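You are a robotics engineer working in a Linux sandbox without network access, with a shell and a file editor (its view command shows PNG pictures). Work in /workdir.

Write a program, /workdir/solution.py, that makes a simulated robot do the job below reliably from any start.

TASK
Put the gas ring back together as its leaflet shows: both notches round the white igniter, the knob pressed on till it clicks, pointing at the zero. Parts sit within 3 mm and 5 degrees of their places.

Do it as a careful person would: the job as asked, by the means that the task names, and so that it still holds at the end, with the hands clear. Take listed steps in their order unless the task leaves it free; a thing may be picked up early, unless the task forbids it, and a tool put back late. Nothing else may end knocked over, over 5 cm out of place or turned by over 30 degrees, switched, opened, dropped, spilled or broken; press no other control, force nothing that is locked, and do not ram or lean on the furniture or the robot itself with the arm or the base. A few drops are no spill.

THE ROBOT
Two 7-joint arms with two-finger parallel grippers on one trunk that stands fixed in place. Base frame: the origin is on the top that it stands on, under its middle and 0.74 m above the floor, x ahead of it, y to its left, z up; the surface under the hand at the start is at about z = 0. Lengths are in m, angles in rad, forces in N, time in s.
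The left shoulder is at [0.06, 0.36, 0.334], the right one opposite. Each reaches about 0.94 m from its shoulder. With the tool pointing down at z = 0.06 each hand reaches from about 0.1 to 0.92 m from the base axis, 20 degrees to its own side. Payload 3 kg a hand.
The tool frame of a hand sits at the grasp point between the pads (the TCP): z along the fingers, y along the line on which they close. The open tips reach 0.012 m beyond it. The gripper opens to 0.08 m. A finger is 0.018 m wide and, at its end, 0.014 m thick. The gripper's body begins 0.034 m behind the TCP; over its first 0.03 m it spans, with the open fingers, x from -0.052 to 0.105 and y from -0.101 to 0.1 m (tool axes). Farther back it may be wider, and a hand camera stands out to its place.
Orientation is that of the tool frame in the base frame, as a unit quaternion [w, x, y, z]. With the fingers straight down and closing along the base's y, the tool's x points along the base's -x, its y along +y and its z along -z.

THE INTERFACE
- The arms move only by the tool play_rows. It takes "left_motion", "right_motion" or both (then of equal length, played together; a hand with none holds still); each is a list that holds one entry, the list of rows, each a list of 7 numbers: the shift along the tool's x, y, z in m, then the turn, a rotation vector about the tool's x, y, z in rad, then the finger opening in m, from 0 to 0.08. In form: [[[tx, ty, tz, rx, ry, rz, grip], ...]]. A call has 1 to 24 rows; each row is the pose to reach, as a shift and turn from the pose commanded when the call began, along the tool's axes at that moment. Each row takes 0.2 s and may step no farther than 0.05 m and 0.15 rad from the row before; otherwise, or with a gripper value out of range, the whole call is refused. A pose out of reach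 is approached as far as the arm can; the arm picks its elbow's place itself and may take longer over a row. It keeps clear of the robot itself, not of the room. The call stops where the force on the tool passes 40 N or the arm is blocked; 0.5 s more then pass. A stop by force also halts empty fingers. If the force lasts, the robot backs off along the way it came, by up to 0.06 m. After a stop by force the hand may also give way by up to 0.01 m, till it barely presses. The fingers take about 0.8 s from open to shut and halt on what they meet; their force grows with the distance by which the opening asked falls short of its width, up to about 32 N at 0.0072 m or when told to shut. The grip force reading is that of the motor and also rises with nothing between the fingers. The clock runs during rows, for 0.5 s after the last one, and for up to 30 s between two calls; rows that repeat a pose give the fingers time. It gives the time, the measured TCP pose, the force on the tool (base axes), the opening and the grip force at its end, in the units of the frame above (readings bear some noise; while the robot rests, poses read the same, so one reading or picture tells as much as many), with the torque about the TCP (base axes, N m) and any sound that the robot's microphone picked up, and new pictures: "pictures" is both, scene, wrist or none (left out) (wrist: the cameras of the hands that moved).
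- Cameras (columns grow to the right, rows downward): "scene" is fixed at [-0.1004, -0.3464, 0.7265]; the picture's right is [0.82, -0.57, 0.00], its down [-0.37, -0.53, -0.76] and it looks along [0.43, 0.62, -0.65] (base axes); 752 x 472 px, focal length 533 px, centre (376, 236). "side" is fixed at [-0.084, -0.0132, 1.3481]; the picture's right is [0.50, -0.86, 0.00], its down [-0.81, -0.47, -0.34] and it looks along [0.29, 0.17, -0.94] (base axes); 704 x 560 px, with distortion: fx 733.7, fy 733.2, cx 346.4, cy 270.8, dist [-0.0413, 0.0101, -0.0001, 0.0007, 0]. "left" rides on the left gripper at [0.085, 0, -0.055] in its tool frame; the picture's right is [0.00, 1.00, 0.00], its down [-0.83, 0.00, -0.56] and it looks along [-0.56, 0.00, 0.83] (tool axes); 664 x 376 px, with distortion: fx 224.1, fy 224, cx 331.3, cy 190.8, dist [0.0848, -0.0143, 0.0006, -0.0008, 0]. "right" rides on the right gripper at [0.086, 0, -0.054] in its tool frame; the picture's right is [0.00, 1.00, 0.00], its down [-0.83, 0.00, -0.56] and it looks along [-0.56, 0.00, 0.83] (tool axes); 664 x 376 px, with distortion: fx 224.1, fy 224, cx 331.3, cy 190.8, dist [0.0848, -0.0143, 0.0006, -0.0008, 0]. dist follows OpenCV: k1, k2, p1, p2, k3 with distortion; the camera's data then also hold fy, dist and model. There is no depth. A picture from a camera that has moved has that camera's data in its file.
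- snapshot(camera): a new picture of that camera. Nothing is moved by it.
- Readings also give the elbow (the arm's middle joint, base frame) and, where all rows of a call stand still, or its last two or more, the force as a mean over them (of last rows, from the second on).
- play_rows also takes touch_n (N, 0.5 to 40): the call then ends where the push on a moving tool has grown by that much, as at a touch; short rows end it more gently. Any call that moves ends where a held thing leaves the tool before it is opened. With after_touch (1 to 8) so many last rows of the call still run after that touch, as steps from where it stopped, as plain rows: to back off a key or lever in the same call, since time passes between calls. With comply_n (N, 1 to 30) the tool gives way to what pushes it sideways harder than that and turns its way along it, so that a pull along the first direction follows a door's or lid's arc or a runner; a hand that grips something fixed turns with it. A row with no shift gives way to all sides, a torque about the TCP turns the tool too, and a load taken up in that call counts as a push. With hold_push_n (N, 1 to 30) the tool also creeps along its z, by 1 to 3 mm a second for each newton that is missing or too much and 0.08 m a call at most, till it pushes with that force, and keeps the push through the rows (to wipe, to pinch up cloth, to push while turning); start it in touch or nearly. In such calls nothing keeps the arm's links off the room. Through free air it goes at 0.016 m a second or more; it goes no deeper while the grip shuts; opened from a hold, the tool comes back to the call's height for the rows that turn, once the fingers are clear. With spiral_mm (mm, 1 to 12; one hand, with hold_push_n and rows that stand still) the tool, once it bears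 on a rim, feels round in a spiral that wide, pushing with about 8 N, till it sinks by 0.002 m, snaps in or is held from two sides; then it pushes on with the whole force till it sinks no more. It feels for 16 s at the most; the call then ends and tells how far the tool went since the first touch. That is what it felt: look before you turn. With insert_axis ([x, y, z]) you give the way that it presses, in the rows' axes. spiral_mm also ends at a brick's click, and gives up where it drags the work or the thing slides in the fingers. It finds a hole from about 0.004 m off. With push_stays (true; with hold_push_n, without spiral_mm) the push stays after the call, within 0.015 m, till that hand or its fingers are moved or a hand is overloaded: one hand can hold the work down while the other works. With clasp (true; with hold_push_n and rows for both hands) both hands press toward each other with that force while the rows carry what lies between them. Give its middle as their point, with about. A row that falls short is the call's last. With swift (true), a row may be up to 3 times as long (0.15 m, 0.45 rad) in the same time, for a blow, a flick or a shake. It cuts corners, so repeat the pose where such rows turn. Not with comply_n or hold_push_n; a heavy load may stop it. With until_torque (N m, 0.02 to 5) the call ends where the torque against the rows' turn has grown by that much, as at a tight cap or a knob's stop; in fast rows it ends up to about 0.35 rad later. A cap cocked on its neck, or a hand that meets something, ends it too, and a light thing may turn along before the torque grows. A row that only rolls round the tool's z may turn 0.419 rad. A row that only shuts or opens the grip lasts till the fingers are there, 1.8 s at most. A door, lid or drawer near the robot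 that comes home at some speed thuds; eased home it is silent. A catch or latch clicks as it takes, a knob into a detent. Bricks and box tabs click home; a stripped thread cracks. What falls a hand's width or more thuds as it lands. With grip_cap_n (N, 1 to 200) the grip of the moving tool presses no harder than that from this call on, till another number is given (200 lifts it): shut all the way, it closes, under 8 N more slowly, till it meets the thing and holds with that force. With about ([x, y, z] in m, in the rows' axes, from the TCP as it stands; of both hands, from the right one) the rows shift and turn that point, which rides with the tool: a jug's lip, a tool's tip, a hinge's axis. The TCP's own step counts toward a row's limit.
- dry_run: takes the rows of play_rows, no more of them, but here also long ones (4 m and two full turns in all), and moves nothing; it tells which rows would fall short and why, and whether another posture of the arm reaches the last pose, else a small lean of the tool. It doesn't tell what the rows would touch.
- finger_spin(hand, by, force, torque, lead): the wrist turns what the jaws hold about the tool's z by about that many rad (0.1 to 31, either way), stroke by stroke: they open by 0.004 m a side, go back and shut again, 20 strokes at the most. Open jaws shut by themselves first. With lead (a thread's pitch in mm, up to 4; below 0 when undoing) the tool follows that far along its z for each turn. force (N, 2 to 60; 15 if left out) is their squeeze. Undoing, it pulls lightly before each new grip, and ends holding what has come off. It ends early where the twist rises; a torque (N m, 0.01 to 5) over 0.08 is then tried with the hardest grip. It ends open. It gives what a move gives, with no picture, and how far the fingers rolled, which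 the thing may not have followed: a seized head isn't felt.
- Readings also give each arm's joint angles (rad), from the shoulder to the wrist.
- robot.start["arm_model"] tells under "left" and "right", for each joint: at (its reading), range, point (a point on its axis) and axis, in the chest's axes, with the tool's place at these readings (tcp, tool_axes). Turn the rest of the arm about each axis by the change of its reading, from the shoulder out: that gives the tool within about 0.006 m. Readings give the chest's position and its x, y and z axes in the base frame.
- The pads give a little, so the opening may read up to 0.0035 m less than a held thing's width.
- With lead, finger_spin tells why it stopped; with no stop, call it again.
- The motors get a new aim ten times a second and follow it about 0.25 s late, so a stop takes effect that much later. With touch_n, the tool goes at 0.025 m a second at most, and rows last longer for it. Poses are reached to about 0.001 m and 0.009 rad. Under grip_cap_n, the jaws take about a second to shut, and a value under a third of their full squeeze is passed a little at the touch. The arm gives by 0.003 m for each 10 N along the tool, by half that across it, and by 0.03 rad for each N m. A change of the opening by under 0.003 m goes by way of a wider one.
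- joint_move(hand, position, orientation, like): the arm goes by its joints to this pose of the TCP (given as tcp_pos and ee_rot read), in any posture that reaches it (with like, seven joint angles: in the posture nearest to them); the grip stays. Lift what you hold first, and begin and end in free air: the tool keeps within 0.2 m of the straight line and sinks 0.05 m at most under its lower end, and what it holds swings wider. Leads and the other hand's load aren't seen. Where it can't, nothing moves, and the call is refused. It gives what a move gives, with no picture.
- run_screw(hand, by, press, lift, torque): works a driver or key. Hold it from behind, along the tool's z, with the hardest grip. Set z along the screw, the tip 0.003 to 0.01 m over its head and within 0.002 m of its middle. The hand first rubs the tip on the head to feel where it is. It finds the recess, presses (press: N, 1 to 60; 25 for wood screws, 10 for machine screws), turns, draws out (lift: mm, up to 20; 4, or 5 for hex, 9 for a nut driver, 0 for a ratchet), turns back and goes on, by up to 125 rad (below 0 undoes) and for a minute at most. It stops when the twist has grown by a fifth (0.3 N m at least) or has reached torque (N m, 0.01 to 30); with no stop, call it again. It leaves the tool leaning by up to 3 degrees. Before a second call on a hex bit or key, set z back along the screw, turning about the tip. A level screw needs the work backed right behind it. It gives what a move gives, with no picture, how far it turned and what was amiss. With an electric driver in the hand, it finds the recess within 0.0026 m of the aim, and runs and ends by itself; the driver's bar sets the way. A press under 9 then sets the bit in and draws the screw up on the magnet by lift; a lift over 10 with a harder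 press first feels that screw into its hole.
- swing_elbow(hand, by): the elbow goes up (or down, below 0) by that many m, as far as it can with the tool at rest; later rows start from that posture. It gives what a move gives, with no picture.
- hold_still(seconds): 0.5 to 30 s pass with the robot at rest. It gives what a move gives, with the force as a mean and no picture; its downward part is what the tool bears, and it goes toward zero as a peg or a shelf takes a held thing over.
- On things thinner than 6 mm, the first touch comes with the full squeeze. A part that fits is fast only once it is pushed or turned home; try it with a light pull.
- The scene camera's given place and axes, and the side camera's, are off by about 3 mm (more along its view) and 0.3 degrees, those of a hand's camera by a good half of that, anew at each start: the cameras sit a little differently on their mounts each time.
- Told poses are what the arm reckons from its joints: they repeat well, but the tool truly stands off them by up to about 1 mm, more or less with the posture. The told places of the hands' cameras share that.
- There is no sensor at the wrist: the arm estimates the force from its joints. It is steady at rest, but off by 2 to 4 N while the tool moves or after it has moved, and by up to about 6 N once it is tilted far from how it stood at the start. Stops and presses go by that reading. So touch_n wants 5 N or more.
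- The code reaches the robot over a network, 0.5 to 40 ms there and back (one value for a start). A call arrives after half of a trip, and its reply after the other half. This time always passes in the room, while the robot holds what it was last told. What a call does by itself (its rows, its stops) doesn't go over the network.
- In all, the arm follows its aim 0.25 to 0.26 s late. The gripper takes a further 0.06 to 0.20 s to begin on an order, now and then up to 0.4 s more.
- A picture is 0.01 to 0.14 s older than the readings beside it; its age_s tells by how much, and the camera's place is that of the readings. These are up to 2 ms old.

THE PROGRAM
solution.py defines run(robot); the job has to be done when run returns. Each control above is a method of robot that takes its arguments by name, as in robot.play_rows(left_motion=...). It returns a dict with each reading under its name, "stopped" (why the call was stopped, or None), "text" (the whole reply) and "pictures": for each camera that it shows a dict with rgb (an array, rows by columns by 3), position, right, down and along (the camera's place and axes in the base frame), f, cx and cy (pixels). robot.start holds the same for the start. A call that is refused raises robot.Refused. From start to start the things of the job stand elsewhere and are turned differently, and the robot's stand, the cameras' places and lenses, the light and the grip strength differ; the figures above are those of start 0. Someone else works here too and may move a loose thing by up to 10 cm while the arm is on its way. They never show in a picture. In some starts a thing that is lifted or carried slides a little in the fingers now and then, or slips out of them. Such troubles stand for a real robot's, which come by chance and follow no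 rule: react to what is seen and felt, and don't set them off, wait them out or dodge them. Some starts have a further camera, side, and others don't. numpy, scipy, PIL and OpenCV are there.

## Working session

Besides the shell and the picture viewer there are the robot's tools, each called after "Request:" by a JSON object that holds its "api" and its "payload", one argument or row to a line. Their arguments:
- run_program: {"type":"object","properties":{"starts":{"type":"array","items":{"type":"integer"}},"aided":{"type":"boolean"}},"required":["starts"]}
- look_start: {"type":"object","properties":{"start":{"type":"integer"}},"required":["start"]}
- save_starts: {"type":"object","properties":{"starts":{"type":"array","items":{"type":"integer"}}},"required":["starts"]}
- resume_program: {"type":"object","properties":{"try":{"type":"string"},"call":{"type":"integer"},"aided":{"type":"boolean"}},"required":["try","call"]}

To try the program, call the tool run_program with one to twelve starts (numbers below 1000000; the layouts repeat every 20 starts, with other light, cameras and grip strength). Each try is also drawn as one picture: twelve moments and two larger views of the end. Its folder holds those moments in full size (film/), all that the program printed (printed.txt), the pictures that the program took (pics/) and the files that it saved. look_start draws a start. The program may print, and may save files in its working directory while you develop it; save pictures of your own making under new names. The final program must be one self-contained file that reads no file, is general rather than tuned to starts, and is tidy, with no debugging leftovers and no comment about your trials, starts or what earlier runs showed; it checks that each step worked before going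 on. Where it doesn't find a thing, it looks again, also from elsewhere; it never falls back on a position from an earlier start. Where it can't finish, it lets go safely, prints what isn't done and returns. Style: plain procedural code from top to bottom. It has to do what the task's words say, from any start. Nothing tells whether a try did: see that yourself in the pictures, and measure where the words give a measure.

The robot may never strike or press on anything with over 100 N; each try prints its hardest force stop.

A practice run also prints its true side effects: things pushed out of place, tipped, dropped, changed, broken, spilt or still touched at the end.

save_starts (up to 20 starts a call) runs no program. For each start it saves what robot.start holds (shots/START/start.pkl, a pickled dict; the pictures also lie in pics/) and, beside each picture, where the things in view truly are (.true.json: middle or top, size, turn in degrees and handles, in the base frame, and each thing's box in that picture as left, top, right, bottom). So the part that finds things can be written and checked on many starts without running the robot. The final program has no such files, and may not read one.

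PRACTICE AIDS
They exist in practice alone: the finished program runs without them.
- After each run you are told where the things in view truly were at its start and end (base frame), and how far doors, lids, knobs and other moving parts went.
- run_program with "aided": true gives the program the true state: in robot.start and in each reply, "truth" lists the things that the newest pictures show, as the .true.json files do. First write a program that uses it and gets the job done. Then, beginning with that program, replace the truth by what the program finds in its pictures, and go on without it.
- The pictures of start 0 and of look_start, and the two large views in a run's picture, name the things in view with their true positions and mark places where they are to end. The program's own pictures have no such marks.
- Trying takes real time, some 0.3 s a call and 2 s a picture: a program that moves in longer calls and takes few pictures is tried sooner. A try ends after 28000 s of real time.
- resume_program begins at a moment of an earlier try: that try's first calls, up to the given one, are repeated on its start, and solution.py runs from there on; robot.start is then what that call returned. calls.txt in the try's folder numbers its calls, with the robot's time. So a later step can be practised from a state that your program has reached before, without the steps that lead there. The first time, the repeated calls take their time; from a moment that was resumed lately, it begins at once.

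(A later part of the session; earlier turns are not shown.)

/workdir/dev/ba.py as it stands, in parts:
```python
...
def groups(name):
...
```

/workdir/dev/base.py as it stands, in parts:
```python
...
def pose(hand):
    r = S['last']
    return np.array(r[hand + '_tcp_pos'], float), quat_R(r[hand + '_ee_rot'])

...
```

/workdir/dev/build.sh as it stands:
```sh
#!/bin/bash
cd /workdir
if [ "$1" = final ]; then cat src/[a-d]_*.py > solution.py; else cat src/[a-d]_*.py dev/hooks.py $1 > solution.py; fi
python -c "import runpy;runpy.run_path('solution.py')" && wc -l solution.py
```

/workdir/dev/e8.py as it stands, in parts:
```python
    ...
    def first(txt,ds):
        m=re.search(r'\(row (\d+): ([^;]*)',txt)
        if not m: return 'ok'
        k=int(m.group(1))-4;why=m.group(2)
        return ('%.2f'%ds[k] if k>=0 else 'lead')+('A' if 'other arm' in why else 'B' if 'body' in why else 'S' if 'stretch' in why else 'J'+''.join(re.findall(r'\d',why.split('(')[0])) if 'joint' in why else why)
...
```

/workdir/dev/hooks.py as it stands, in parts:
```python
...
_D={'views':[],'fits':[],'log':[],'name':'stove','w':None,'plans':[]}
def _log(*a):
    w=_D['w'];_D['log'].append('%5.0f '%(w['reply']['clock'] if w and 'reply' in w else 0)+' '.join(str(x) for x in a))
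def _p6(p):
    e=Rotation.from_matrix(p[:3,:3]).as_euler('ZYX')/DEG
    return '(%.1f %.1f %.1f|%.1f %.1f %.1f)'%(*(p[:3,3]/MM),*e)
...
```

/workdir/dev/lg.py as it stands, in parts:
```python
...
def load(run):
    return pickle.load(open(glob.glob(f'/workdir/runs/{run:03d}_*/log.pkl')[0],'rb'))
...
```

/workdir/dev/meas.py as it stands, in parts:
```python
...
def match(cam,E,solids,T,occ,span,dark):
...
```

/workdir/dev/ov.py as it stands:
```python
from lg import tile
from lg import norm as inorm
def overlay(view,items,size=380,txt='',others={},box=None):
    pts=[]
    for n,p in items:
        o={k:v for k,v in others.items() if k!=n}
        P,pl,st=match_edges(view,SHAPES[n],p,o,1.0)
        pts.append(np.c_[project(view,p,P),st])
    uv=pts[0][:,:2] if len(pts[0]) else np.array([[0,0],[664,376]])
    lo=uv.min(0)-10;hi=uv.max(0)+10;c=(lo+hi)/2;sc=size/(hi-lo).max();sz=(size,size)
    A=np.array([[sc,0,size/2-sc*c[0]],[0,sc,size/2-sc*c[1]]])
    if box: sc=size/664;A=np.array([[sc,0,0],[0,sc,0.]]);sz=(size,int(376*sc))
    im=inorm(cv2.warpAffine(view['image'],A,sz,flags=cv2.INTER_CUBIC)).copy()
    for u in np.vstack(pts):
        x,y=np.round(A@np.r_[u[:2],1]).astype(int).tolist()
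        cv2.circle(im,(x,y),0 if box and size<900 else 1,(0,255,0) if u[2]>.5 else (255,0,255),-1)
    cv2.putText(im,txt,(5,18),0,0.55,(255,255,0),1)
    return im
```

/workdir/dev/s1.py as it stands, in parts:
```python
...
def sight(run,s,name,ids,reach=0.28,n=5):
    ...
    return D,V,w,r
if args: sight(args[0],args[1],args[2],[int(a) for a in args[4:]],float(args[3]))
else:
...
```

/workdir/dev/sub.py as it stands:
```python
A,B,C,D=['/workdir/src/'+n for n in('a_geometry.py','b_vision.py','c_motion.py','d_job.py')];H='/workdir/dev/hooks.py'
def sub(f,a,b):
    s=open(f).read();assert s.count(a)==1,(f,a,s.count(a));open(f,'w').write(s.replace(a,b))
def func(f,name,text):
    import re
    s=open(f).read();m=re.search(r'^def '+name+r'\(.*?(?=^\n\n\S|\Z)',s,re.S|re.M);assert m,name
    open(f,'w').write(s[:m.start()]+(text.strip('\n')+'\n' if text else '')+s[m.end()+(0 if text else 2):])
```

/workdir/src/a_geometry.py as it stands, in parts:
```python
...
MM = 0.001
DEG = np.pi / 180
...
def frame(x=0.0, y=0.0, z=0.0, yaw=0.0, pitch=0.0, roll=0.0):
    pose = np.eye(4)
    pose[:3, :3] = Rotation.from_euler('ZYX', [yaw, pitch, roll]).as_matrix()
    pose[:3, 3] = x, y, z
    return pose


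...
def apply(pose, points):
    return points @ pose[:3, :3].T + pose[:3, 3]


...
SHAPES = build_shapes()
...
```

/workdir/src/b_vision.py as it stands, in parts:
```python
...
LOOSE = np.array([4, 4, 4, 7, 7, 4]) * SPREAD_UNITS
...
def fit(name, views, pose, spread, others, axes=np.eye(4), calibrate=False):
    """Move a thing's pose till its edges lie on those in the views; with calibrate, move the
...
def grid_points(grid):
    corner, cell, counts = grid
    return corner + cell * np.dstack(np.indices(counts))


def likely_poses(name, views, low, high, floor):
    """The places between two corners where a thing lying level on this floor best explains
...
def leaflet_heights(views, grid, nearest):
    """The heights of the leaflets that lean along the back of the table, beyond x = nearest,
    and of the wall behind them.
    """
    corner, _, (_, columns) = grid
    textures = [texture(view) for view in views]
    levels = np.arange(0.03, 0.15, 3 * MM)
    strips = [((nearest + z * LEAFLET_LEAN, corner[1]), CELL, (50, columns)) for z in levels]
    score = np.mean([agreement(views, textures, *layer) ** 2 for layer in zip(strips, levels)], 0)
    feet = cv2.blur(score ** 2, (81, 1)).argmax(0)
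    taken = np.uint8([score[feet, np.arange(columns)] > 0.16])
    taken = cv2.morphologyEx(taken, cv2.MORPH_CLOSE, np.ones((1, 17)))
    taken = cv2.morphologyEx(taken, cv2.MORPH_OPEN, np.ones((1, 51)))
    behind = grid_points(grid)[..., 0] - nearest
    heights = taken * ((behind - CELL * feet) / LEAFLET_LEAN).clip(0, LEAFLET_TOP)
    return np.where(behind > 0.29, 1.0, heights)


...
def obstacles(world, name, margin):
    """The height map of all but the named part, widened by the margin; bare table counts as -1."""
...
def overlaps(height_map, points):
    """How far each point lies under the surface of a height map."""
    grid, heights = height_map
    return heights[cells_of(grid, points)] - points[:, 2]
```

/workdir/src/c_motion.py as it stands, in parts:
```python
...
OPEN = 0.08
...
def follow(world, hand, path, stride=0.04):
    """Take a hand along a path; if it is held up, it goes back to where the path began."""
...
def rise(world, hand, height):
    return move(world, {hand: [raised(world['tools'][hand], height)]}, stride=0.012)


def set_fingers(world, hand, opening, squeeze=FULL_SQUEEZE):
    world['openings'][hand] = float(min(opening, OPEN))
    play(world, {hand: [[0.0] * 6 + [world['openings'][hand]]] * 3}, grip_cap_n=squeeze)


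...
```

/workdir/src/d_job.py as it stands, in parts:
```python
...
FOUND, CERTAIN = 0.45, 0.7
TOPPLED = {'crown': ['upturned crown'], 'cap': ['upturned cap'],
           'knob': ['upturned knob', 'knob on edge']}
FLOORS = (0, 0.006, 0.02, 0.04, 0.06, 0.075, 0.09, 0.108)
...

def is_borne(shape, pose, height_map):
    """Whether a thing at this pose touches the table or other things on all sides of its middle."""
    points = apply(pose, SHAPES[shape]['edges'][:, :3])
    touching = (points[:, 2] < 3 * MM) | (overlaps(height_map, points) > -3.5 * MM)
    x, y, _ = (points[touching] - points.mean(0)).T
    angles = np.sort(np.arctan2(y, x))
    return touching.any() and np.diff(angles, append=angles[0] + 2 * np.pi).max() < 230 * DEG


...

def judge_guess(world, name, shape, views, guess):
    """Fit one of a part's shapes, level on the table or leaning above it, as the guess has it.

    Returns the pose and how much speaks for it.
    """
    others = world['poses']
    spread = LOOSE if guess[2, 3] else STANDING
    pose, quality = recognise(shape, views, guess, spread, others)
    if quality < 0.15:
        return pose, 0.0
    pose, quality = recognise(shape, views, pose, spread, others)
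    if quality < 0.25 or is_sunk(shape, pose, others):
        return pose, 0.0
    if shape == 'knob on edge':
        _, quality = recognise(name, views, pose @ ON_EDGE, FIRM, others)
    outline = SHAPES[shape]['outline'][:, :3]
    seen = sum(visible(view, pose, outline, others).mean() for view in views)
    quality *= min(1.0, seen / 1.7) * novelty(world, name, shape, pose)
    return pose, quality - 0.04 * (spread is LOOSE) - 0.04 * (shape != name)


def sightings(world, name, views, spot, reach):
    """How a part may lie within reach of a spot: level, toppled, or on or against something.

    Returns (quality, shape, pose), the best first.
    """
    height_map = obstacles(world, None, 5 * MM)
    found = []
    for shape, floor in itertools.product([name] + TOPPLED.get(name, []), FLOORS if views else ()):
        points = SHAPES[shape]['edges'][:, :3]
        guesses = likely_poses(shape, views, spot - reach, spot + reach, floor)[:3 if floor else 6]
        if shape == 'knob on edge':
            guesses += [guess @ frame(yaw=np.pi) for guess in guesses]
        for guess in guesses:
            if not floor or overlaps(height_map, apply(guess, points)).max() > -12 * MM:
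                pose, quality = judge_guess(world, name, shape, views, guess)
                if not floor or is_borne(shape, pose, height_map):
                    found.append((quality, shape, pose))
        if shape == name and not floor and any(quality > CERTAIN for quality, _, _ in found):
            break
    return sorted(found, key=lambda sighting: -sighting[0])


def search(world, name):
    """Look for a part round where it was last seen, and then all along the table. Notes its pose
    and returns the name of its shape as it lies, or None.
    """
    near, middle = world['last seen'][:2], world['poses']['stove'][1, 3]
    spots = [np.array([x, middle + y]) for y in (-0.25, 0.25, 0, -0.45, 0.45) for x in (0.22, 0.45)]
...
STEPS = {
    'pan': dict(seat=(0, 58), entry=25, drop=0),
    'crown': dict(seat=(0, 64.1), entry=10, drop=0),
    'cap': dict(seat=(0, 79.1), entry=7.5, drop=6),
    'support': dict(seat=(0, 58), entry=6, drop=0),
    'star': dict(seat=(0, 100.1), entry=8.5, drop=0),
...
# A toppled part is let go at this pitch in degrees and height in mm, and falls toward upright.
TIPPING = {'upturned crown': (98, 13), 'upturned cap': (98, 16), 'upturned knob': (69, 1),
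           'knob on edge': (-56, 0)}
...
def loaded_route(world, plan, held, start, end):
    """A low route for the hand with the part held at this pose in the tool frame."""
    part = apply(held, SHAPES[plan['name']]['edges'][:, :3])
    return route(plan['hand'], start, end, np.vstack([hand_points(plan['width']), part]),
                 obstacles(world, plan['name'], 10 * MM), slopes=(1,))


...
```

```bash
cd /workdir && cat > /tmp/e.py <<'E'
exec(open('dev/sub.py').read())
sub(D,"'upturned crown': (98, 13)","'upturned crown': (105, 23)")
E
python /tmp/e.py; python - <<'E'
import glob,re
n=0
for d in sorted(glob.glob('/workdir/runs/0*_start*')):
    r=int(d.split('/')[-1][:3])
    if r<13: continue
    n+=1
    try: L=open(d+'/log.txt').read().split('\n')
    except: continue
    part='';t0=0;w=0;o=[]
    for i,l in enumerate(L):
        m=re.match(r'\s*(\d+)\s+f\d+ pick (\w+)',l)
        if m: t0=int(m[1]);part=m[2];w=0
        if ' watch ' in l: w+=1
        if 'left the tool' in l:
            row=re.search(r'row (\d+)',l)[1];nx=L[i+1][6:].split()
            o.append(f"{part}+{int(l.split()[0])-t0}s/r{row}/w{w}"+(' '+' '.join(nx[1:4]).split('|')[0] if nx[0]=='CARRYFAIL' else ''))
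    if o: print(d.split('/')[-1],' ; '.join(o))
print(n)
E
```

```text
016_start15 support+2s/r8/w0 (256.8 74.6 88.5 ; knob+1s/r22/w0 (542.6 -408.9 58.1
016_start8 pan+1s/r16/w0 (255.6 107.8 56.6
016_start9 pan+2s/r19/w0 (291.8 -246.8 55.9 ; pan+1s/r1/w0 ; crown+0s/r5/w0 (411.5 125.0 61.0 ; cap+1s/r19/w0 (443.1 265.6 55.9
017_start15 cap+2s/r13/w0 (470.9 180.3 55.9 ; star+0s/r5/w0 (453.2 -266.3 55.8
019_start18 star+0s/r5/w0 ; collar+14s/r5/w0 (190.3 92.5 94.4
019_start2 pan+25s/r5/w6 ; support+2s/r1/w0
019_start8 crown+1s/r9/w0 (441.0 513.5 59.9 ; collar+0s/r5/w0 ; collar+0s/r5/w0 ; collar+0s/r5/w0 ; collar+0s/r5/w0
019_start9 cap+1s/r11/w0 (443.4 265.6 56.9
020_start2 collar+2s/r10/w0 (546.8 -279.0 55.0
021_start25 knob+2s/r14/w0 (395.9 37.1 56.1
021_start34 support+2s/r1/w0
021_start38 pan+1s/r17/w0 (176.4 34.7 56.2 ; pan+0s/r5/w0 ; knob+8s/r6/w0 (192.4 95.1 65.8
023_start23 pan+2s/r1/w0
42
```

```bash
cd /workdir && grep -n "upturned crown': (" src/d_job.py && cat > dev/p_drop.py <<'E'

# ---- probe: drop each part once on its way
_carry=carry;_dropped=set()
def carry(world,plan,pose):
    if plan['name'] in _dropped or plan['aim']!='seat': return _carry(world,plan,pose)
    rng=_D.setdefault('rng',np.random.default_rng(int(abs(world['robot'].start['pictures']['left']['f'])*1000)+SEED))
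    _dropped.add(plan['name'])
    if rng.random()>CHANCE: return _carry(world,plan,pose)
    hand,held=plan['hand'],plan['held']
    path=loaded_route(world,plan,held,world['tools'][hand],pose@inv(held))
    f=rng.uniform(0.35,1.0);part=path[:int(f*len(path))+1]
    follow(world,hand,part,0.03)
    _log('PROBEDROP',_p6(inv(world['poses']['stove'])@world['tools'][hand]@held).split('|')[0]+')')
    set_fingers(world,hand,OPEN);world['holding'],world['last seen']=False,world['tools'][hand][:3,3]
    rise(world,hand,0.04)
    return False
SEED,CHANCE=0,0.75
E
dev/build.sh dev/p_drop.py
```

```text
206:TIPPING = {'upturned crown': (105, 23), 'upturned cap': (98, 16), 'upturned knob': (69, 1),
1820 solution.py
```

Request:
{"api": "run_program", "payload": {
  "starts": [41,43,44,46,49,50],
  "aided": true
}}

```text
start 41: the program ran to its end; ended at 1625 s after 1006 calls; force stops 0; side effects: none; picture: runs/024_start41/film.png
truly, at the start (base frame, m): drip pan middle [0.272, -0.242, 0.007], turned 162.0 degrees; burner crown middle [0.365, 0.111, 0.011], turned -5.0 degrees; burner cap middle [0.585, 0.252, 0.007], turned 110.0 degrees; pan support middle [0.215, 0.161, 0.025], turned 92.0 degrees; coffee pot star middle [0.436, -0.215, 0.006], turned 130.0 degrees; knob collar middle [0.199, -0.365, 0.004], turned -8.0 degrees; gas knob middle [0.405, -0.341, 0.011], turned -109.0 degrees; gas ring leaflet middle [0.622, -0.036, 0.133], turned -90.0 degrees; tall peg middle [0.37, -0.443, 0.062], turned 90.0 degrees; short peg middle [0.414, -0.443, 0.041], turned 90.0 degrees; tall peg middle [0.414, -0.487, 0.062], turned 90.0 degrees; short peg middle [0.326, -0.443, 0.041], turned 90.0 degrees; tall peg middle [0.282, -0.443,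 0.062], turned 90.0 degrees; short peg middle [0.37, -0.487, 0.041], turned 90.0 degrees; short peg middle [0.326, -0.487, 0.041], turned 90.0 degrees; gas ring middle [0.346, -0.04, 0.042], turned -90.0 degrees
truly, at the end (base frame, m): drip pan middle [0.362, -0.04, 0.065], turned -90.0 degrees; burner crown middle [0.363, -0.039, 0.075], turned -88.0 degrees; burner cap middle [0.363, -0.038, 0.086], turned -159.0 degrees; pan support middle [0.362, -0.039, 0.083], turned 90.0 degrees; coffee pot star middle [0.363, -0.039, 0.106], turned 180.0 degrees; knob collar middle [0.243, -0.04, 0.062], turned -134.0 degrees; gas knob middle [0.243, -0.04, 0.078], turned -93.0 degrees; tall peg middle [0.414, -0.487, 0.062], turned 90.0 degrees; tall peg middle [0.37, -0.443, 0.062], turned 90.0 degrees; short peg middle [0.414, -0.443, 0.041], turned 90.0 degrees; short peg middle [0.37, -0.487, 0.041], turned 90.0 degrees; short peg middle [0.326, -0.443, 0.041], turned 90.0 degrees; tall peg middle [0.282, -0.443, 0.062], turned 90.0 degrees; short peg middle [0.326, -0.487, 0.041], turned 90.0 degrees; tall peg middle [0.282, -0.487, 0.062], turned 90.0 degrees; roof knob middle [0.426, 0.41, 0.009], turned 90.0 degrees
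The gas ring is back together.

start 43: the program ran to its end; ended at 1599 s after 543 calls; force stops 0; side effects: none; picture: runs/024_start43/film.png
truly, at the start (base frame, m): drip pan middle [0.268, -0.156, 0.007], turned -174.0 degrees; burner crown middle [0.438, 0.27, 0.011], turned 110.0 degrees; burner cap middle [0.412, 0.36, 0.007], turned 114.0 degrees; pan support middle [0.229, 0.28, 0.025], turned -99.0 degrees; coffee pot star middle [0.436, -0.115, 0.006], turned 130.0 degrees; knob collar middle [0.322, -0.277, 0.004], turned -65.0 degrees; gas knob middle [0.487, -0.312, 0.011], turned 9.0 degrees; gas ring leaflet middle [0.63, 0.06, 0.133], turned -90.0 degrees; tall peg middle [0.414, -0.387, 0.062], turned 90.0 degrees; short peg middle [0.414, -0.343, 0.041], turned 90.0 degrees; tall peg middle [0.37, -0.343, 0.062], turned 90.0 degrees; gas ring middle [0.346, 0.06, 0.042], turned -90.0 degrees; short peg middle [0.37, -0.387, 0.041], turned 90.0 degrees; short peg middle [0.326, -0.343, 0.041], turned 90.0 degrees; short peg middle [0.326, -0.387, 0.041], turned 90.0 degrees; tall peg middle [0.282, -0.343, 0.062], turned 90.0 degrees
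truly, at the end (base frame, m): drip pan middle [0.362, 0.061, 0.065], turned -90.0 degrees; burner crown middle [0.373, 0.089, 0.079], turned -105.0 degrees; burner cap middle [0.412, 0.36, 0.007], turned 114.0 degrees; pan support middle [0.229, 0.28, 0.025], turned -99.0 degrees; coffee pot star middle [0.436, -0.115, 0.006], turned 130.0 degrees; knob collar middle [0.322, -0.277, 0.004], turned -65.0 degrees; gas knob middle [0.487, -0.312, 0.011], turned 9.0 degrees; tall peg middle [0.414, -0.387, 0.062], turned 90.0 degrees; tall peg middle [0.37, -0.343, 0.062], turned 90.0 degrees; short peg middle [0.37, -0.387, 0.041], turned 90.0 degrees; short peg middle [0.414, -0.343, 0.041], turned 90.0 degrees; short peg middle [0.326, -0.387, 0.041], turned 90.0 degrees; tall peg middle [0.282, -0.387, 0.062], turned 90.0 degrees; toy pail middle [0.436, 0.45, 0.017], turned 120.0 degrees; short peg middle [0.326, -0.343, 0.041], turned 90.0 degrees; tall peg middle [0.282, -0.343, 0.062], turned 90.0 degrees
Not fitted: crown, cap, support, star, collar, knob

start 44: the program ran to its end; ended at 1400 s after 481 calls; force stops 0; side effects: none; picture: runs/024_start44/film.png
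truly, at the start (base frame, m): drip pan middle [0.226, -0.191, 0.007], turned 22.0 degrees; burner crown middle [0.455, 0.305, 0.011], turned -117.0 degrees; burner cap middle [0.479, 0.21, 0.007], turned 9.0 degrees; pan support middle [0.251, 0.244, 0.025], turned 45.0 degrees; coffee pot star middle [0.397, -0.175, 0.006], turned 133.0 degrees; knob collar middle [0.487, -0.356, 0.004], turned 19.0 degrees; gas knob middle [0.557, -0.365, 0.011], turned 110.0 degrees; gas ring leaflet middle [0.626, -0.035, 0.133], turned -91.0 degrees; tall peg middle [0.37, -0.393, 0.062], turned 90.0 degrees; short peg middle [0.414, -0.393, 0.041], turned 90.0 degrees; tall peg middle [0.414, -0.437, 0.062], turned 90.0 degrees; short peg middle [0.37, -0.437, 0.041], turned 90.0 degrees; short peg middle [0.326, -0.393, 0.041], turned 90.0 degrees; tall peg middle [0.282, -0.393, 0.062], turned 90.0 degrees; short peg middle [0.326, -0.437, 0.041], turned 90.0 degrees; tall peg middle [0.282, -0.437, 0.062], turned 90.0 degrees
truly, at the end (base frame, m): drip pan middle [0.363, 0.01, 0.065], turned -90.0 degrees; burner crown middle [0.38, 0.036, 0.078], turned -84.0 degrees; burner cap middle [0.479, 0.21, 0.007], turned 9.0 degrees; pan support middle [0.251, 0.244, 0.025], turned 45.0 degrees; coffee pot star middle [0.397, -0.175, 0.006], turned 133.0 degrees; knob collar middle [0.487, -0.356, 0.004], turned 19.0 degrees; gas knob middle [0.557, -0.365, 0.011], turned 110.0 degrees; tall peg middle [0.414, -0.437, 0.062], turned 90.0 degrees; tall peg middle [0.37, -0.393, 0.062], turned 90.0 degrees; short peg middle [0.414, -0.393, 0.041], turned 90.0 degrees; short peg middle [0.37, -0.437, 0.041], turned 90.0 degrees; short peg middle [0.326, -0.437, 0.041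], turned 90.0 degrees; tall peg middle [0.282, -0.437, 0.062], turned 90.0 degrees; short peg middle [0.326, -0.393, 0.041], turned 90.0 degrees; tall peg middle [0.282, -0.393, 0.062], turned 90.0 degrees; toy pail middle [0.436, 0.4, 0.017], turned 120.0 degrees
Not fitted: crown, cap, support, star, collar, knob

start 46: the program ran to its end; ended at 1119 s after 692 calls; force stops 0; side effects: none; picture: runs/024_start46/film.png
truly, at the start (base frame, m): drip pan middle [0.13, -0.204, 0.007], turned -129.0 degrees; burner crown middle [0.411, 0.203, 0.011], turned -28.0 degrees; burner cap middle [0.43, 0.3, 0.007], turned -119.0 degrees; pan support middle [0.248, 0.245, 0.025], turned 22.0 degrees; coffee pot star middle [0.368, -0.165, 0.006], turned 145.0 degrees; knob collar middle [0.426, -0.371, 0.004], turned -50.0 degrees; gas knob middle [0.413, -0.28, 0.011], turned -165.0 degrees; gas ring leaflet middle [0.58, 0.01, 0.133], turned -90.0 degrees; tall peg middle [0.364, -0.437, 0.062], turned 90.0 degrees; short peg middle [0.364, -0.393, 0.041], turned 90.0 degrees; saucer rack leaflet middle [0.58, -0.65, 0.133], turned -90.0 degrees; tall peg middle [0.32, -0.393, 0.062], turned 90.0 degrees; short peg middle [0.32, -0.437, 0.041], turned 90.0 degrees; short peg middle [0.276, -0.393, 0.041], turned 90.0 degrees; short peg middle [0.276, -0.437, 0.041], turned 90.0 degrees; gas ring middle [0.296, 0.01, 0.042], turned -90.0 degrees
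truly, at the end (base frame, m): drip pan middle [0.312, 0.01, 0.065], turned -90.0 degrees; burner crown middle [0.312, 0.011, 0.075], turned -90.0 degrees; burner cap middle [0.313, 0.01, 0.086], turned -126.0 degrees; pan support middle [0.312, 0.01, 0.083], turned 0.0 degrees; coffee pot star middle [0.313, 0.01, 0.106], turned -180.0 degrees; knob collar middle [0.193, 0.01, 0.062], turned -121.0 degrees; gas knob middle [0.193, 0.01, 0.078], turned -91.0 degrees; tall peg middle [0.364, -0.437, 0.062], turned 90.0 degrees; tall peg middle [0.32, -0.393, 0.062], turned 90.0 degrees; short peg middle [0.364, -0.393, 0.041], turned 90.0 degrees; short peg middle [0.32, -0.437, 0.041], turned 90.0 degrees; toy pail middle [0.386, 0.4, 0.017], turned 120.0 degrees; short peg middle [0.276, -0.437, 0.041], turned 90.0 degrees; roof knob middle [0.376, 0.46, 0.009], turned 90.0 degrees; short peg middle [0.276, -0.393, 0.041], turned 90.0 degrees; tall peg middle [0.232, -0.437, 0.062], turned 90.0 degrees
The gas ring is back together.

start 49: the program ran to its end; ended at 3689 s after 2217 calls; force stops 2, the hardest at 44 N; side effects: none; picture: runs/024_start49/film.png
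truly, at the start (base frame, m): drip pan middle [0.235, -0.272, 0.007], turned 67.0 degrees; burner crown middle [0.413, 0.123, 0.011], turned -27.0 degrees; burner cap middle [0.443, 0.265, 0.007], turned -147.0 degrees; pan support middle [0.14, 0.169, 0.025], turned 176.0 degrees; coffee pot star middle [0.404, -0.227, 0.006], turned 117.0 degrees; knob collar middle [0.549, -0.378, 0.004], turned -170.0 degrees; gas knob middle [0.392, -0.361, 0.011], turned -85.0 degrees; gas ring leaflet middle [0.638, -0.061, 0.133], turned -90.0 degrees; tall peg middle [0.37, -0.443, 0.062], turned 90.0 degrees; short peg middle [0.414, -0.443, 0.041], turned 90.0 degrees; tall peg middle [0.414, -0.487, 0.062], turned 90.0 degrees; short peg middle [0.326, -0.443, 0.041], turned 90.0 degrees; tall peg middle [0.282, -0.443, 0.062], turned 90.0 degrees; short peg middle [0.37, -0.487, 0.041], turned 90.0 degrees; short peg middle [0.326, -0.487, 0.041], turned 90.0 degrees; tall peg middle [0.282, -0.487, 0.062], turned 90.0 degrees
truly, at the end (base frame, m): drip pan middle [0.362, -0.04, 0.065], turned -90.0 degrees; burner crown middle [0.362, -0.04, 0.075], turned -90.0 degrees; burner cap middle [0.362, -0.04, 0.086], turned 173.0 degrees; pan support middle [0.362, -0.04, 0.083], turned 180.0 degrees; coffee pot star middle [0.363, -0.04, 0.106], turned 180.0 degrees; knob collar middle [0.341, -0.077, 0.079], turned -68.0 degrees; gas knob middle [0.392, -0.361, 0.011], turned -85.0 degrees; tall peg middle [0.414, -0.487, 0.062], turned 90.0 degrees; tall peg middle [0.37, -0.443, 0.062], turned 90.0 degrees; short peg middle [0.414, -0.443, 0.041], turned 90.0 degrees; short peg middle [0.37, -0.487, 0.041], turned 90.0 degrees; short peg middle [0.326, -0.443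, 0.041], turned 90.0 degrees; tall peg middle [0.282, -0.443, 0.062], turned 90.0 degrees; short peg middle [0.326, -0.487, 0.041], turned 90.0 degrees; tall peg middle [0.282, -0.487, 0.062], turned 90.0 degrees; roof knob middle [0.426, 0.41, 0.009], turned 90.0 degrees
Not fitted: collar, knob

start 50: the program ran to its end; ended at 1205 s after 692 calls; force stops 0; side effects: none; picture: runs/024_start50/film.png
truly, at the start (base frame, m): drip pan middle [0.206, -0.257, 0.007], turned -104.0 degrees; burner crown middle [0.459, 0.11, 0.011], turned -98.0 degrees; burner cap middle [0.483, 0.28, 0.007], turned 85.0 degrees; pan support middle [0.292, 0.163, 0.025], turned -91.0 degrees; coffee pot star middle [0.415, -0.244, 0.006], turned -149.0 degrees; knob collar middle [0.59, -0.378, 0.004], turned 37.0 degrees; gas knob middle [0.246, -0.373, 0.011], turned 10.0 degrees; gas ring leaflet middle [0.623, -0.002, 0.133], turned -92.0 degrees; tall peg middle [0.414, -0.487, 0.062], turned 90.0 degrees; gas ring middle [0.346, -0.04, 0.042], turned -90.0 degrees; short peg middle [0.414, -0.443, 0.041], turned 90.0 degrees; tall peg middle [0.37, -0.443, 0.062], turned 90.0 degrees; short peg middle [0.37, -0.487, 0.041], turned 90.0 degrees; short peg middle [0.326, -0.443, 0.041], turned 90.0 degrees; short peg middle [0.326, -0.487, 0.041], turned 90.0 degrees; tall peg middle [0.282, -0.443, 0.062], turned 90.0 degrees
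truly, at the end (base frame, m): drip pan middle [0.362, -0.039, 0.065], turned -90.0 degrees; burner crown middle [0.363, -0.04, 0.075], turned -90.0 degrees; burner cap middle [0.362, -0.04, 0.086], turned -92.0 degrees; pan support middle [0.362, -0.039, 0.083], turned -90.0 degrees; coffee pot star middle [0.363, -0.039, 0.106], turned -90.0 degrees; knob collar middle [0.243, -0.041, 0.062], turned 53.0 degrees; gas knob middle [0.243, -0.04, 0.078], turned -90.0 degrees; tall peg middle [0.414, -0.487, 0.062], turned 90.0 degrees; tall peg middle [0.37, -0.443, 0.062], turned 90.0 degrees; short peg middle [0.414, -0.443, 0.041], turned 90.0 degrees; short peg middle [0.37, -0.487, 0.041], turned 90.0 degrees; short peg middle [0.326, -0.443, 0.041], turned 90.0 degrees; tall peg middle [0.282, -0.443, 0.062], turned 90.0 degrees; short peg middle [0.326, -0.487, 0.041], turned 90.0 degrees; tall peg middle [0.282, -0.487, 0.062], turned 90.0 degrees; roof knob middle [0.426, 0.41, 0.009], turned 90.0 degrees
The gas ring is back together.
```

```bash
cd /workdir; cat > dev/sum2.py <<'E'
import sys,glob,re
for d in sorted(glob.glob(f'/workdir/runs/{int(sys.argv[1]):03d}_start*')):
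    if len(sys.argv)>2 and d.split('start')[1] not in sys.argv[2:]: continue
    print('=====',d.split('/')[-1]);cur=''
    for l in open(d+'/log.txt'):
        t=l[6:].strip();w=t.split()
        if not w: continue
        if w[0]=='PLAN': cur+=' |'+(f"{w[2][0].upper()}{w[4]}"+('' if w[-1]=='seat' else w[-1]) if len(w)>5 else 'None')
        elif w[0]=='PROBEDROP': cur+=' DROP'+re.sub(r'\.\d','',t[10:])
        elif w[0]=='LOWER' and w[2]!='True': cur+=' NH'
        elif w[0]=='LETGO' and w[2]!='True': cur+=' BAD'
        elif w[0]=='PICK' and w[2]=='None': cur+=' NOPICK'
        elif w[0]=='WATCH': cur+=' LOST'
        elif w[0]=='EXC': cur+=' EXC'
        elif w[0]=='CALL': cur+=''.join(' <%s %s>'%(w[1],k) for k in('left the tool','leant','passed','blocked') if k in t)
        elif len(w)>4 and w[1]=='sightings': q=w[4];m=re.search(r' t(\d+) z(\S+)\)',t);tr=' t%s z%s'%m.groups() if m else ''
        elif w[0]=='SEARCH': cur+=' S'+(q+tr+(' '+w[1] if w[1] in('None','upturned') else ' edge' if 'edge' in t else '') if ' 0.0|' not in t or 'upt' in t or 'edge' in t else '')
        elif w[0]=='DONE':
            if cur.count(' ')>1: print(w[1],cur[:520],'' if w[2]=='True' else 'FAILED')
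            cur=''
        elif w[0]=='END': print(cur,l.strip())
E
python dev/sum2.py 24
```

```text
===== 024_start41
pan  |L51 DROP(108 -46 100) Sq0.68 t28 z-0.011 |L98 <110 left the tool> Sq0.71 t28 z-0.012 |R147 
crown  |R184 DROP(0 0 114) Sq0.73 t0 z0.064 
cap  |L225 DROP(-19 5 106) Sq0.68 t0 z0.086 |R337 
support  |R369 DROP(-61 2 102) Sq0.85 t22 z0.0 |L408 <418 left the tool> NOPICK Sq0.85 t22 z0.0 |L440 
collar  |L582drag S |L606 <616 left the tool> NOPICK S |L637 DROP(60 -127 87) Sq0.67 t0 z0.058 |L676 
knob  |L708 <719 left the tool> NOPICK S |R735 DROP(134 2 94) S |R835table <846 left the tool> NOPICK S |R930table S |R970 
 1625 END cpu 331 rss 288
===== 024_start43
pan  |L52 DROP(105 -34 100) Sq0.77 t33 z-0.014 |R95 NH 
crown  |R136 DROP(-17 8 91) Sq0.17 t36 z0.052 None FAILED
 1599 END cpu 618 rss 293
===== 024_start44
pan  |L51 DROP(78 -43 101) Sq0.73 t4 z0.057 |R94 
crown  |L128 DROP(-25 19 91) Sq0.34 t35 z0.047 None FAILED
 1400 END cpu 591 rss 295
===== 024_start46
pan  |L52 DROP(123 -76 81) Sq0.71 t29 z-0.008 |L90 
crown  |R124 DROP(-0 0 114) Sq0.73 t0 z0.064 
cap  |L167 DROP(-13 7 106) Sq0.79 t0 z0.086 |R207 
support  |R242 DROP(-46 -3 102) Sq0.78 t3 z0.054 |L283 
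collar  |R348 NOPICK S |R368 DROP(92 -10 127) Sq0.45 t0 z0.0 |None S |R582 
knob  |L620 DROP(151 -20 75) S |L657 
 1120 END cpu 183 rss 289
===== 024_start49
pan  |L51 DROP(68 -73 100) Sq0.75 t0 z0.058 |R96 
crown  |R132 DROP(-0 -0 114) Sq0.75 t0 z0.064 |R168 
cap  |L201 DROP(-14 9 106) Sq0.74 t0 z0.086 |R355 
support  |R387 DROP(-60 -35 109) Sq0.79 t17 z0.038 |L438 
collar  |R504 <516 left the tool> NOPICK S |R529 DROP(44 -9 129) S |None Sq0.49 t54 z0.055 |None S |R1109 <1111 passed> NOPICK Sq0.46 t54 z0.055 |None <1262 passed> Sq0.49 t54 z0.055 |None Sq0.52 t54 z0.055 |None Sq0.47 t54 z0.055 |None Sq0.53 t54 z0.055 |None Sq0.23 t54 z0.055 None FAILED
 3689 END cpu 745 rss 289
===== 024_start50
pan  |L51 NOPICK S |L73 DROP(114 -30 100) Sq0.71 t32 z-0.001 |R121 
crown  |R157 DROP(-0 -0 114) Sq0.75 t0 z0.064 
cap  |L202 DROP(-12 11 106) Sq0.83 t0 z0.086 |R246 
support  |L279 DROP(-39 -8 102) Sq0.77 t3 z0.054 |R319 
star  |R350 NH 
collar  |R389 DROP(79 -47 92) Sq0.68 t0 z0.075 |R428 
knob  |R538table S |R575 DROP(107 -49 91) Sq0.65 t85 z-0.001 edge |L620table S |L659 
 1205 END cpu 256 rss 288
```

```bash
cd /workdir && grep -B3 -A2 "passed" runs/024_start49/log.txt | cut -c1-330; grep -E "LETGO knob|LOWER knob|is_seated knob|watch knob" runs/024_start41/log.txt | tail -5 | cut -c1-200; for s in 43 44; do sed -n '/PLAN crown/,$p' runs/024_start$s/log.txt | grep sightings | head -3 | cut -c1-170; done; python dev/show.py 24 43 640 v54 v55 v56
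```

```text
 2013   f257 sightings collar v265 q0.50 (611.4 -772.7 0.0|0.0 0.0 0.0) T([0.341, -0.077] y-68.0 t54 z0.055) coll:0.45 coll:0.41 coll:0.31
 2013 SEARCH collar (611.4 -772.7 0.0|0.0 0.0 0.0) T([0.341, -0.077] y-68.0 t54 z0.055)
 2013 PLAN collar right call 1109 pitch -26 r0.682 tw45 yaw45 -> r0.357 tw-135 yaw-15 cost 8.9 (242.1 -39.0 58.2|-60.0 0.0 0.1) w40 J-0.6,0.2,0.0,1.9,-0.1,1.0,-0.6 seat
 2013 CALL 1111 play_rows right [-6.0, 0.5, 4.2] 0.0599 stopped in row 15 (right hand): the force on the tool passed its limit at 44 N (the readings are from after the stop); the commanded pose is now the measured one
 2023 PICK collar None 0.0578 0.1
 2036   f258 sightings collar v268 q0.40 (400.3 -794.9 0.0|-0.0 0.0 0.0) T([0.341, -0.077] y-68.0 t54 z0.055) coll:0.35 coll:0.35 coll:0.34 coll:0.33 
--
 2141 SEARCH collar (585.2 -669.1 42.8|0.0 1.1 4.1) T([0.341, -0.077] y-68.0 t54 z0.055)
 2141 PLAN collar None
 2170   f265 sightings collar v286 q0.32 (628.4 -896.7 0.0|-0.0 0.0 0.0) T([0.341, -0.077] y-68.0 t54 z0.055) coll:0.31
 2185 CALL 1262 play_rows right [-4.7, -4.2, 8.5] 0.0794 stopped in row 5 (right hand): the force on the tool passed its limit at 40 N (the readings are from after the stop); the commanded pose is now the measured one
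 2197   f266 sightings collar v289 q0.37 (615.5 -891.6 0.0|-0.0 0.0 0.0) T([0.341, -0.077] y-68.0 t54 z0.055) coll:0.37 coll:0.36
 2214   f267 sightings collar v292 q0.32 (386.7 -443.6 59.4|-0.0 -1.2 0.1) T([0.341, -0.077] y-68.0 t54 z0.055) coll:0.30
 1597  watch knob c991 (0.5 0.2 18.9|-2.2 -0.1 -0.0)  ERR 0.5 0.2 0.3 y-94 t0
 1599  watch knob c993 (0.0 0.2 17.6|1.2 0.0 -0.0)  ERR 0.0 0.2 -0.0 y-92 t0
 1604 LOWER knob True T([0.243, -0.04] y-93.0 t0 z0.067)
 1608   f312 is_seated knob v235/2 q0.43 [0.39 0.35 -0.09|-0.01 -0.08 -2.52] T([0.243, -0.04] y-93.0 t0 z0.067)
 1608 LETGO knob True (0.4 0.4 -0.1|-2.5 -0.1 -0.0)
  326   f64 sightings upturned_crown v52 q0.38 (562.8 -71.4 0.0|-0.0 0.0 0.0) T([0.373, 0.089] y-105.0 t36 z0.052) uptu:0.38 uptu:0.36 crow:0.34 uptu:0.34 
  375   f65 sightings upturned_crown v55 q0.27 (562.3 -47.7 0.0|0.0 0.0 0.0) T([0.373, 0.089] y-105.0 t36 z0.052) 
  427   f66 sightings upturned_crown v58 q0.33 (568.0 168.5 0.0|-0.0 0.0 0.0) T([0.373, 0.089] y-105.0 t36 z0.052) uptu:0.31
  305   f57 sightings crown v49 q0.37 (382.9 35.8 69.2|-86.3 -17.4 -6.3) T([0.38, 0.036] y-84.0 t35 z0.047) uptu:0.37 uptu:0.33 uptu:0.30
  357   f58 sightings crown v52 q0.37 (380.5 37.1 64.9|-93.4 -5.6 -9.8) T([0.38, 0.036] y-84.0 t35 z0.047) uptu:0.33 uptu:0.32
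  388   f59 sightings upturned_crown v55 q0.33 (566.3 66.3 0.0|-0.0 0.0 0.0) T([0.38, 0.036] y-84.0 t35 z0.047) 
```

View /workdir/v/a.png

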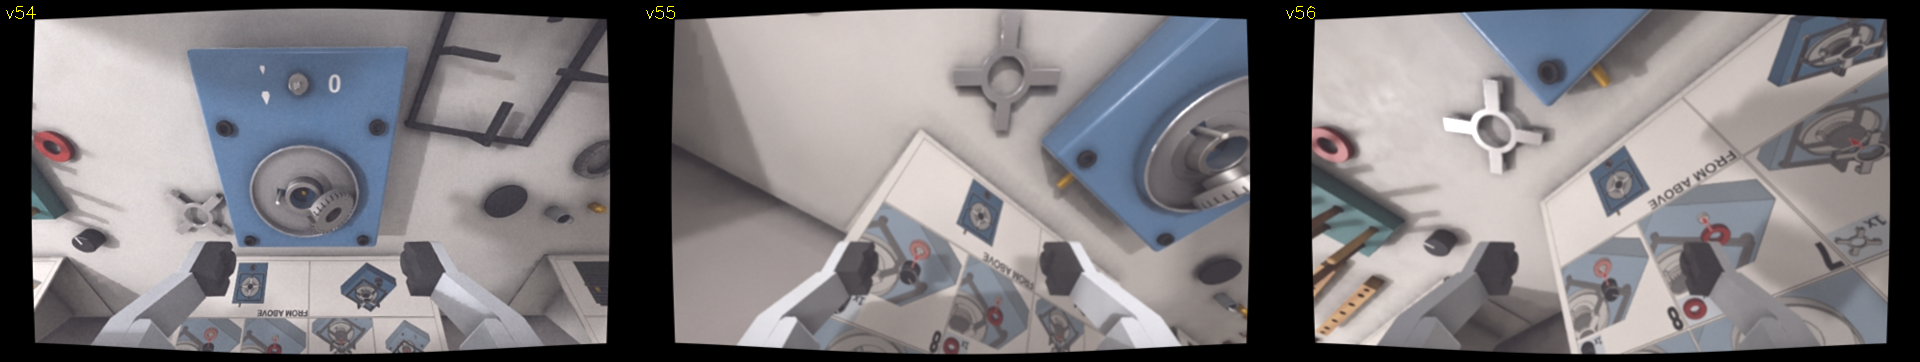

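```bash
cd /workdir && python - <<'E'
import pickle,glob,cv2,numpy as np
ims=[]
for d in sorted(glob.glob('runs/02[34]_*')):
    D=pickle.load(open(d+'/dev.pkl','rb'));g,h=D['room']
    im=cv2.applyColorMap(np.uint8(np.clip(h[::-1,::-1][:260]/0.3,0,1)*255),cv2.COLORMAP_VIRIDIS);cv2.putText(im,d[5:],(5,250),0,0.6,(255,255,255));im[:,-2:]=255;ims.append(im)
ims=ims[1:10]
cv2.imwrite('v/a.png',cv2.resize(np.vstack([np.hstack(ims[i:i+3]) for i in(0,3,6)]),None,fx=.7,fy=.7))
E
```

```text
(no output)
```

View /workdir/v/a.png

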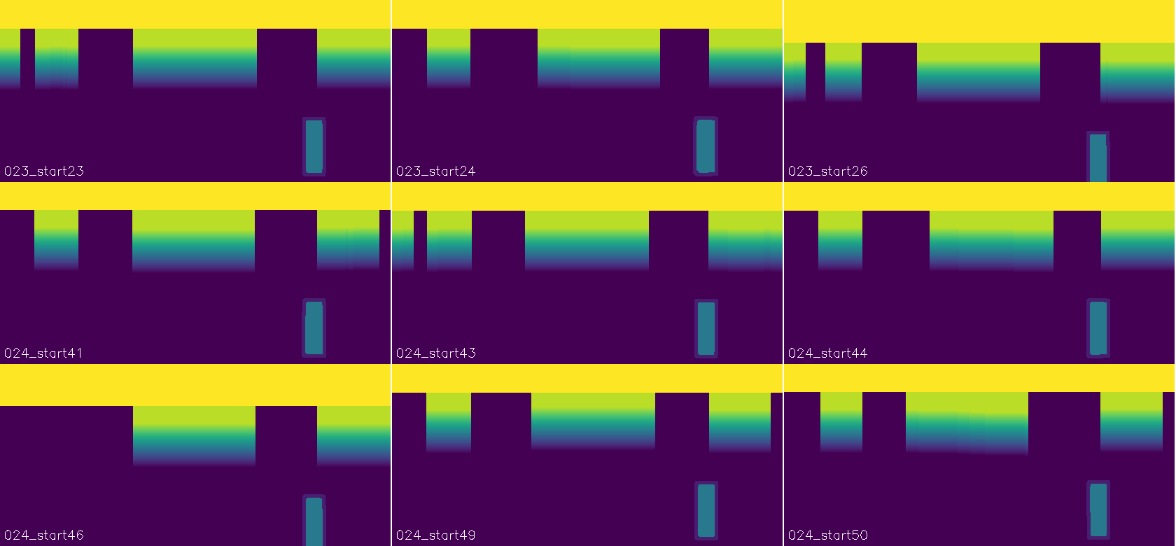

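```bash
cd /workdir && cat > /tmp/e.py <<'E'
exec(open('dev/sub.py').read())
sub(B,'''    and of the wall behind them.
''','''    and of the wall behind them. The ends of the grid, which the views show badly, count as taken.
''')
sub(B,"""    behind = grid_points(grid)[..., 0] - nearest
""","""    feet = np.where(taken, feet, np.median(feet))
    taken |= abs(np.arange(columns) - columns / 2) > 0.3 * columns
    behind = grid_points(grid)[..., 0] - nearest
""")
sub(D,'''def is_borne(shape, pose, height_map):''','''def is_in_the_open(world, shape, pose):
    """Whether a thing at this pose would lie in the mapped room and outside its obstacles."""
    middle = apply(pose, np.array([[0, 0, SHAPES[shape]['top'] / 2]]))
    return (abs(middle[0, 1] - world['poses']['stove'][1, 3]) < 0.6
            and overlaps(world['room'], middle)[0] < 0)


def is_borne(shape, pose, height_map):''')
sub(D,'''def judge_guess(world, name, shape, views, guess):''','''def best_lean(shape, views, guess, others):
    """Fit a thing from a level guess and from that guess leaning to each side; returns the best."""
    face = frame(z=SHAPES[shape]['face'])
    leans = [frame(yaw=yaw * DEG, pitch=30 * DEG) @ frame(yaw=-yaw * DEG)
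             for yaw in range(0, 360, 45)]
    fits = [fit(shape, views, guess @ face @ lean @ inv(face), LOOSE, others)
            for lean in [np.eye(4)] + leans]
    return max(fits, key=lambda pair: pair[1])[0]


def judge_guess(world, name, shape, views, guess):''')
func(D,'sightings','''
def sightings(world, name, views, spot, reach):
    """How a part may lie within reach of a spot: level, toppled, or on or against something.

    Returns (quality, shape, pose), the best first.
    """
    height_map = obstacles(world, None, 5 * MM)
    found = []
    for shape, floor in itertools.product([name] + TOPPLED.get(name, []), FLOORS if views else ()):
        points = SHAPES[shape]['edges'][:, :3]
        guesses = [guess for guess in likely_poses(shape, views, spot - reach, spot + reach, floor)
                   if is_in_the_open(world, shape, guess)]
        if floor:
            guesses = [guess for guess in guesses
                       if overlaps(height_map, apply(guess, points)).max() > -12 * MM][:3]
        if floor and shape == name:
            guesses = [best_lean(shape, views, guess, world['poses']) for guess in guesses]
        if shape == 'knob on edge':
            guesses += [guess @ frame(yaw=np.pi) for guess in guesses]
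        for guess in guesses:
            pose, quality = judge_guess(world, name, shape, views, guess)
            if not floor or is_borne(shape, pose, height_map):
                found.append((quality, shape, pose))
        if shape == name and not floor and any(quality > CERTAIN for quality, _, _ in found):
            break
    return sorted(found, key=lambda sighting: -sighting[0])
''')
E
python /tmp/e.py; cat > dev/s2.py <<'E'
# s2.py run k/n : replay the first sightings after each drop
import sys;a2=sys.argv[1:];sys.argv=['x']
exec(open('/workdir/dev/s1.py').read().split("if args:")[0])
import re
jobs=[]
for d in sorted(glob.glob(f'/workdir/runs/{int(a2[0]):03d}_start*')):
    pend=False
    for l in open(d+'/log.txt'):
        if 'PROBEDROP' in l: pend=True
        m=re.search(r'sightings (\S+) v(\d+) q(\S+)',l)
        if m and pend:
            pend=False;n=[x for x in STEPS if x in m[1]][0];v=int(m[2])
            if len(a2)<3 or n in a2[2:]: jobs.append((a2[0],d.split('start')[1],n,[v,v+1,v+2]))
k,n=map(int,a2[1].split('/'))
import io,contextlib
for j in jobs[k::n]:
    o=io.StringIO()
    with contextlib.redirect_stdout(o):
        try: sight(*j,n=3)
        except IndexError: print(j,'no truth')
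    print(re.sub(r'\[0\.\d+, .*?\] y \S+| yaw \S+','',re.sub(r'\s+',' ',o.getvalue().replace('\n',' |'))))
E
python dev/s2.py 24 0/2 crown cap collar > /tmp/o1 2>&1 & cd /workdir; python dev/s2.py 24 1/2 crown cap collar > /tmp/o2 2>&1; wait; cat /tmp/o1 /tmp/o2 | sort -k4,4 | cut -c1-220
```

```text
== 24 41 cap [71, 72, 73]  t 0 27.5s | 0.63 cap [ 0.7 -0.3 -0.3] tilt 0 | 0.34 upturned cap [212.2 28.7 19.5] tilt 9 | 0.00 cap [-219.9 194.7 -86. ] tilt 0 |
== 24 46 cap [60, 61, 62]  t 0 24.9s | 0.72 cap [ 0.6 -0.7 -0.5] tilt 1 | 0.33 upturned cap [197. 78.3 -29.6] tilt 12 | 0.00 cap [-10.4 -21.3 -44.8] tilt 24 |
== 24 49 cap [74, 75, 76]  t 0 32.0s | 0.69 cap [-0.8 0.9 -0.4] tilt 1 | 0.30 upturned cap [190.2 60.5 -24.7] tilt 4 | 0.00 cap [-172.9 128.1 -86. ] tilt 0 |
== 24 50 cap [66, 67, 68]  t 0 22.3s | 0.82 cap [ 0.7 -0.7 -0. ] tilt 0 | 0.34 upturned cap [180.5 -75.9 -45.3] tilt 18 | 0.09 cap [-132.2 260. -77.3] tilt 39 |
== 24 41 collar [171, 172, 173]  t 0 15.0s | 0.71 collar [ 0.7 -1. -0.2] tilt 1 | 0.00 collar [ 36. 2. -57.9] tilt 0 | 0.00 collar [ 36. -2. -51.9] tilt 0 |
== 24 46 collar [126, 127, 128]  t 0 0.7s | 0.79 collar [ 0.5 -0.6 0.1] tilt 0 |
== 24 49 collar [166, 167, 168]  t 54 13.5s | 0.72 collar [-1. 1.5 -0. ] tilt 53 | 0.19 collar [259.5 -20.2 42. ] tilt 27 | 0.00 collar [ 46. 2. -74.9] tilt 0 |
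== 24 50 collar [130, 131, 132]  t 0 14.7s | 0.71 collar [ 1.3 -1. -0.2] tilt 0 | 0.00 collar [-18. 20. -54.9] tilt 0 |
== 24 41 crown [60, 61, 62]  t 0 103.5s | 0.68 crown [ 1.6 -0.2 -0.2] tilt 1 | 0.42 upturned crown [-93.1 236.3 -42.7] tilt 33 | 0.40 upturned crown [ 2.6 0.7 12.3] tilt 6 |
== 24 43 crown [52, 53, 54]  t 36 54.1s | 0.78 crown [-0.9 -0.1 -0.3] tilt 35 | 0.32 upturned crown [183.2 63.6 -11.7] tilt 13 | 0.28 upturned crown [ 38. 271.3 -68. ] tilt 0 |
== 24 44 crown [49, 50, 51]  t 35 106.6s | 0.74 crown [ 0.6 -0.4 0.5] tilt 35 | 0.37 upturned crown [1.8 3.3 7.5] tilt 25 | 0.32 upturned crown [-26.3 -23.1 5.4] tilt 1 |
== 24 46 crown [49, 50, 51]  t 0 83.0s | 0.70 crown [ 0.1 -1.4 -0.5] tilt 1 | 0.41 upturned crown [ 0.2 -1.1 9.7] tilt 3 | 0.34 upturned crown [ 59. -166.2 -64. ] tilt 0 |
== 24 49 crown [50, 51, 52]  t 0 52.0s | 0.73 crown [-0.8 1.3 0. ] tilt 0 | 0.45 upturned crown [-0.2 2.7 12. ] tilt 7 | 0.38 upturned crown [ 76.2 283.7 -51.2] tilt 4 |
== 24 50 crown [55, 56, 57]  t 0 66.9s | 0.75 crown [ 0.6 -0.5 0.2] tilt 0 | 0.40 upturned crown [ 1.3 1.4 12.3] tilt 8 | 0.33 upturned crown [186.5 -58.9 -22.5] tilt 8 |
```

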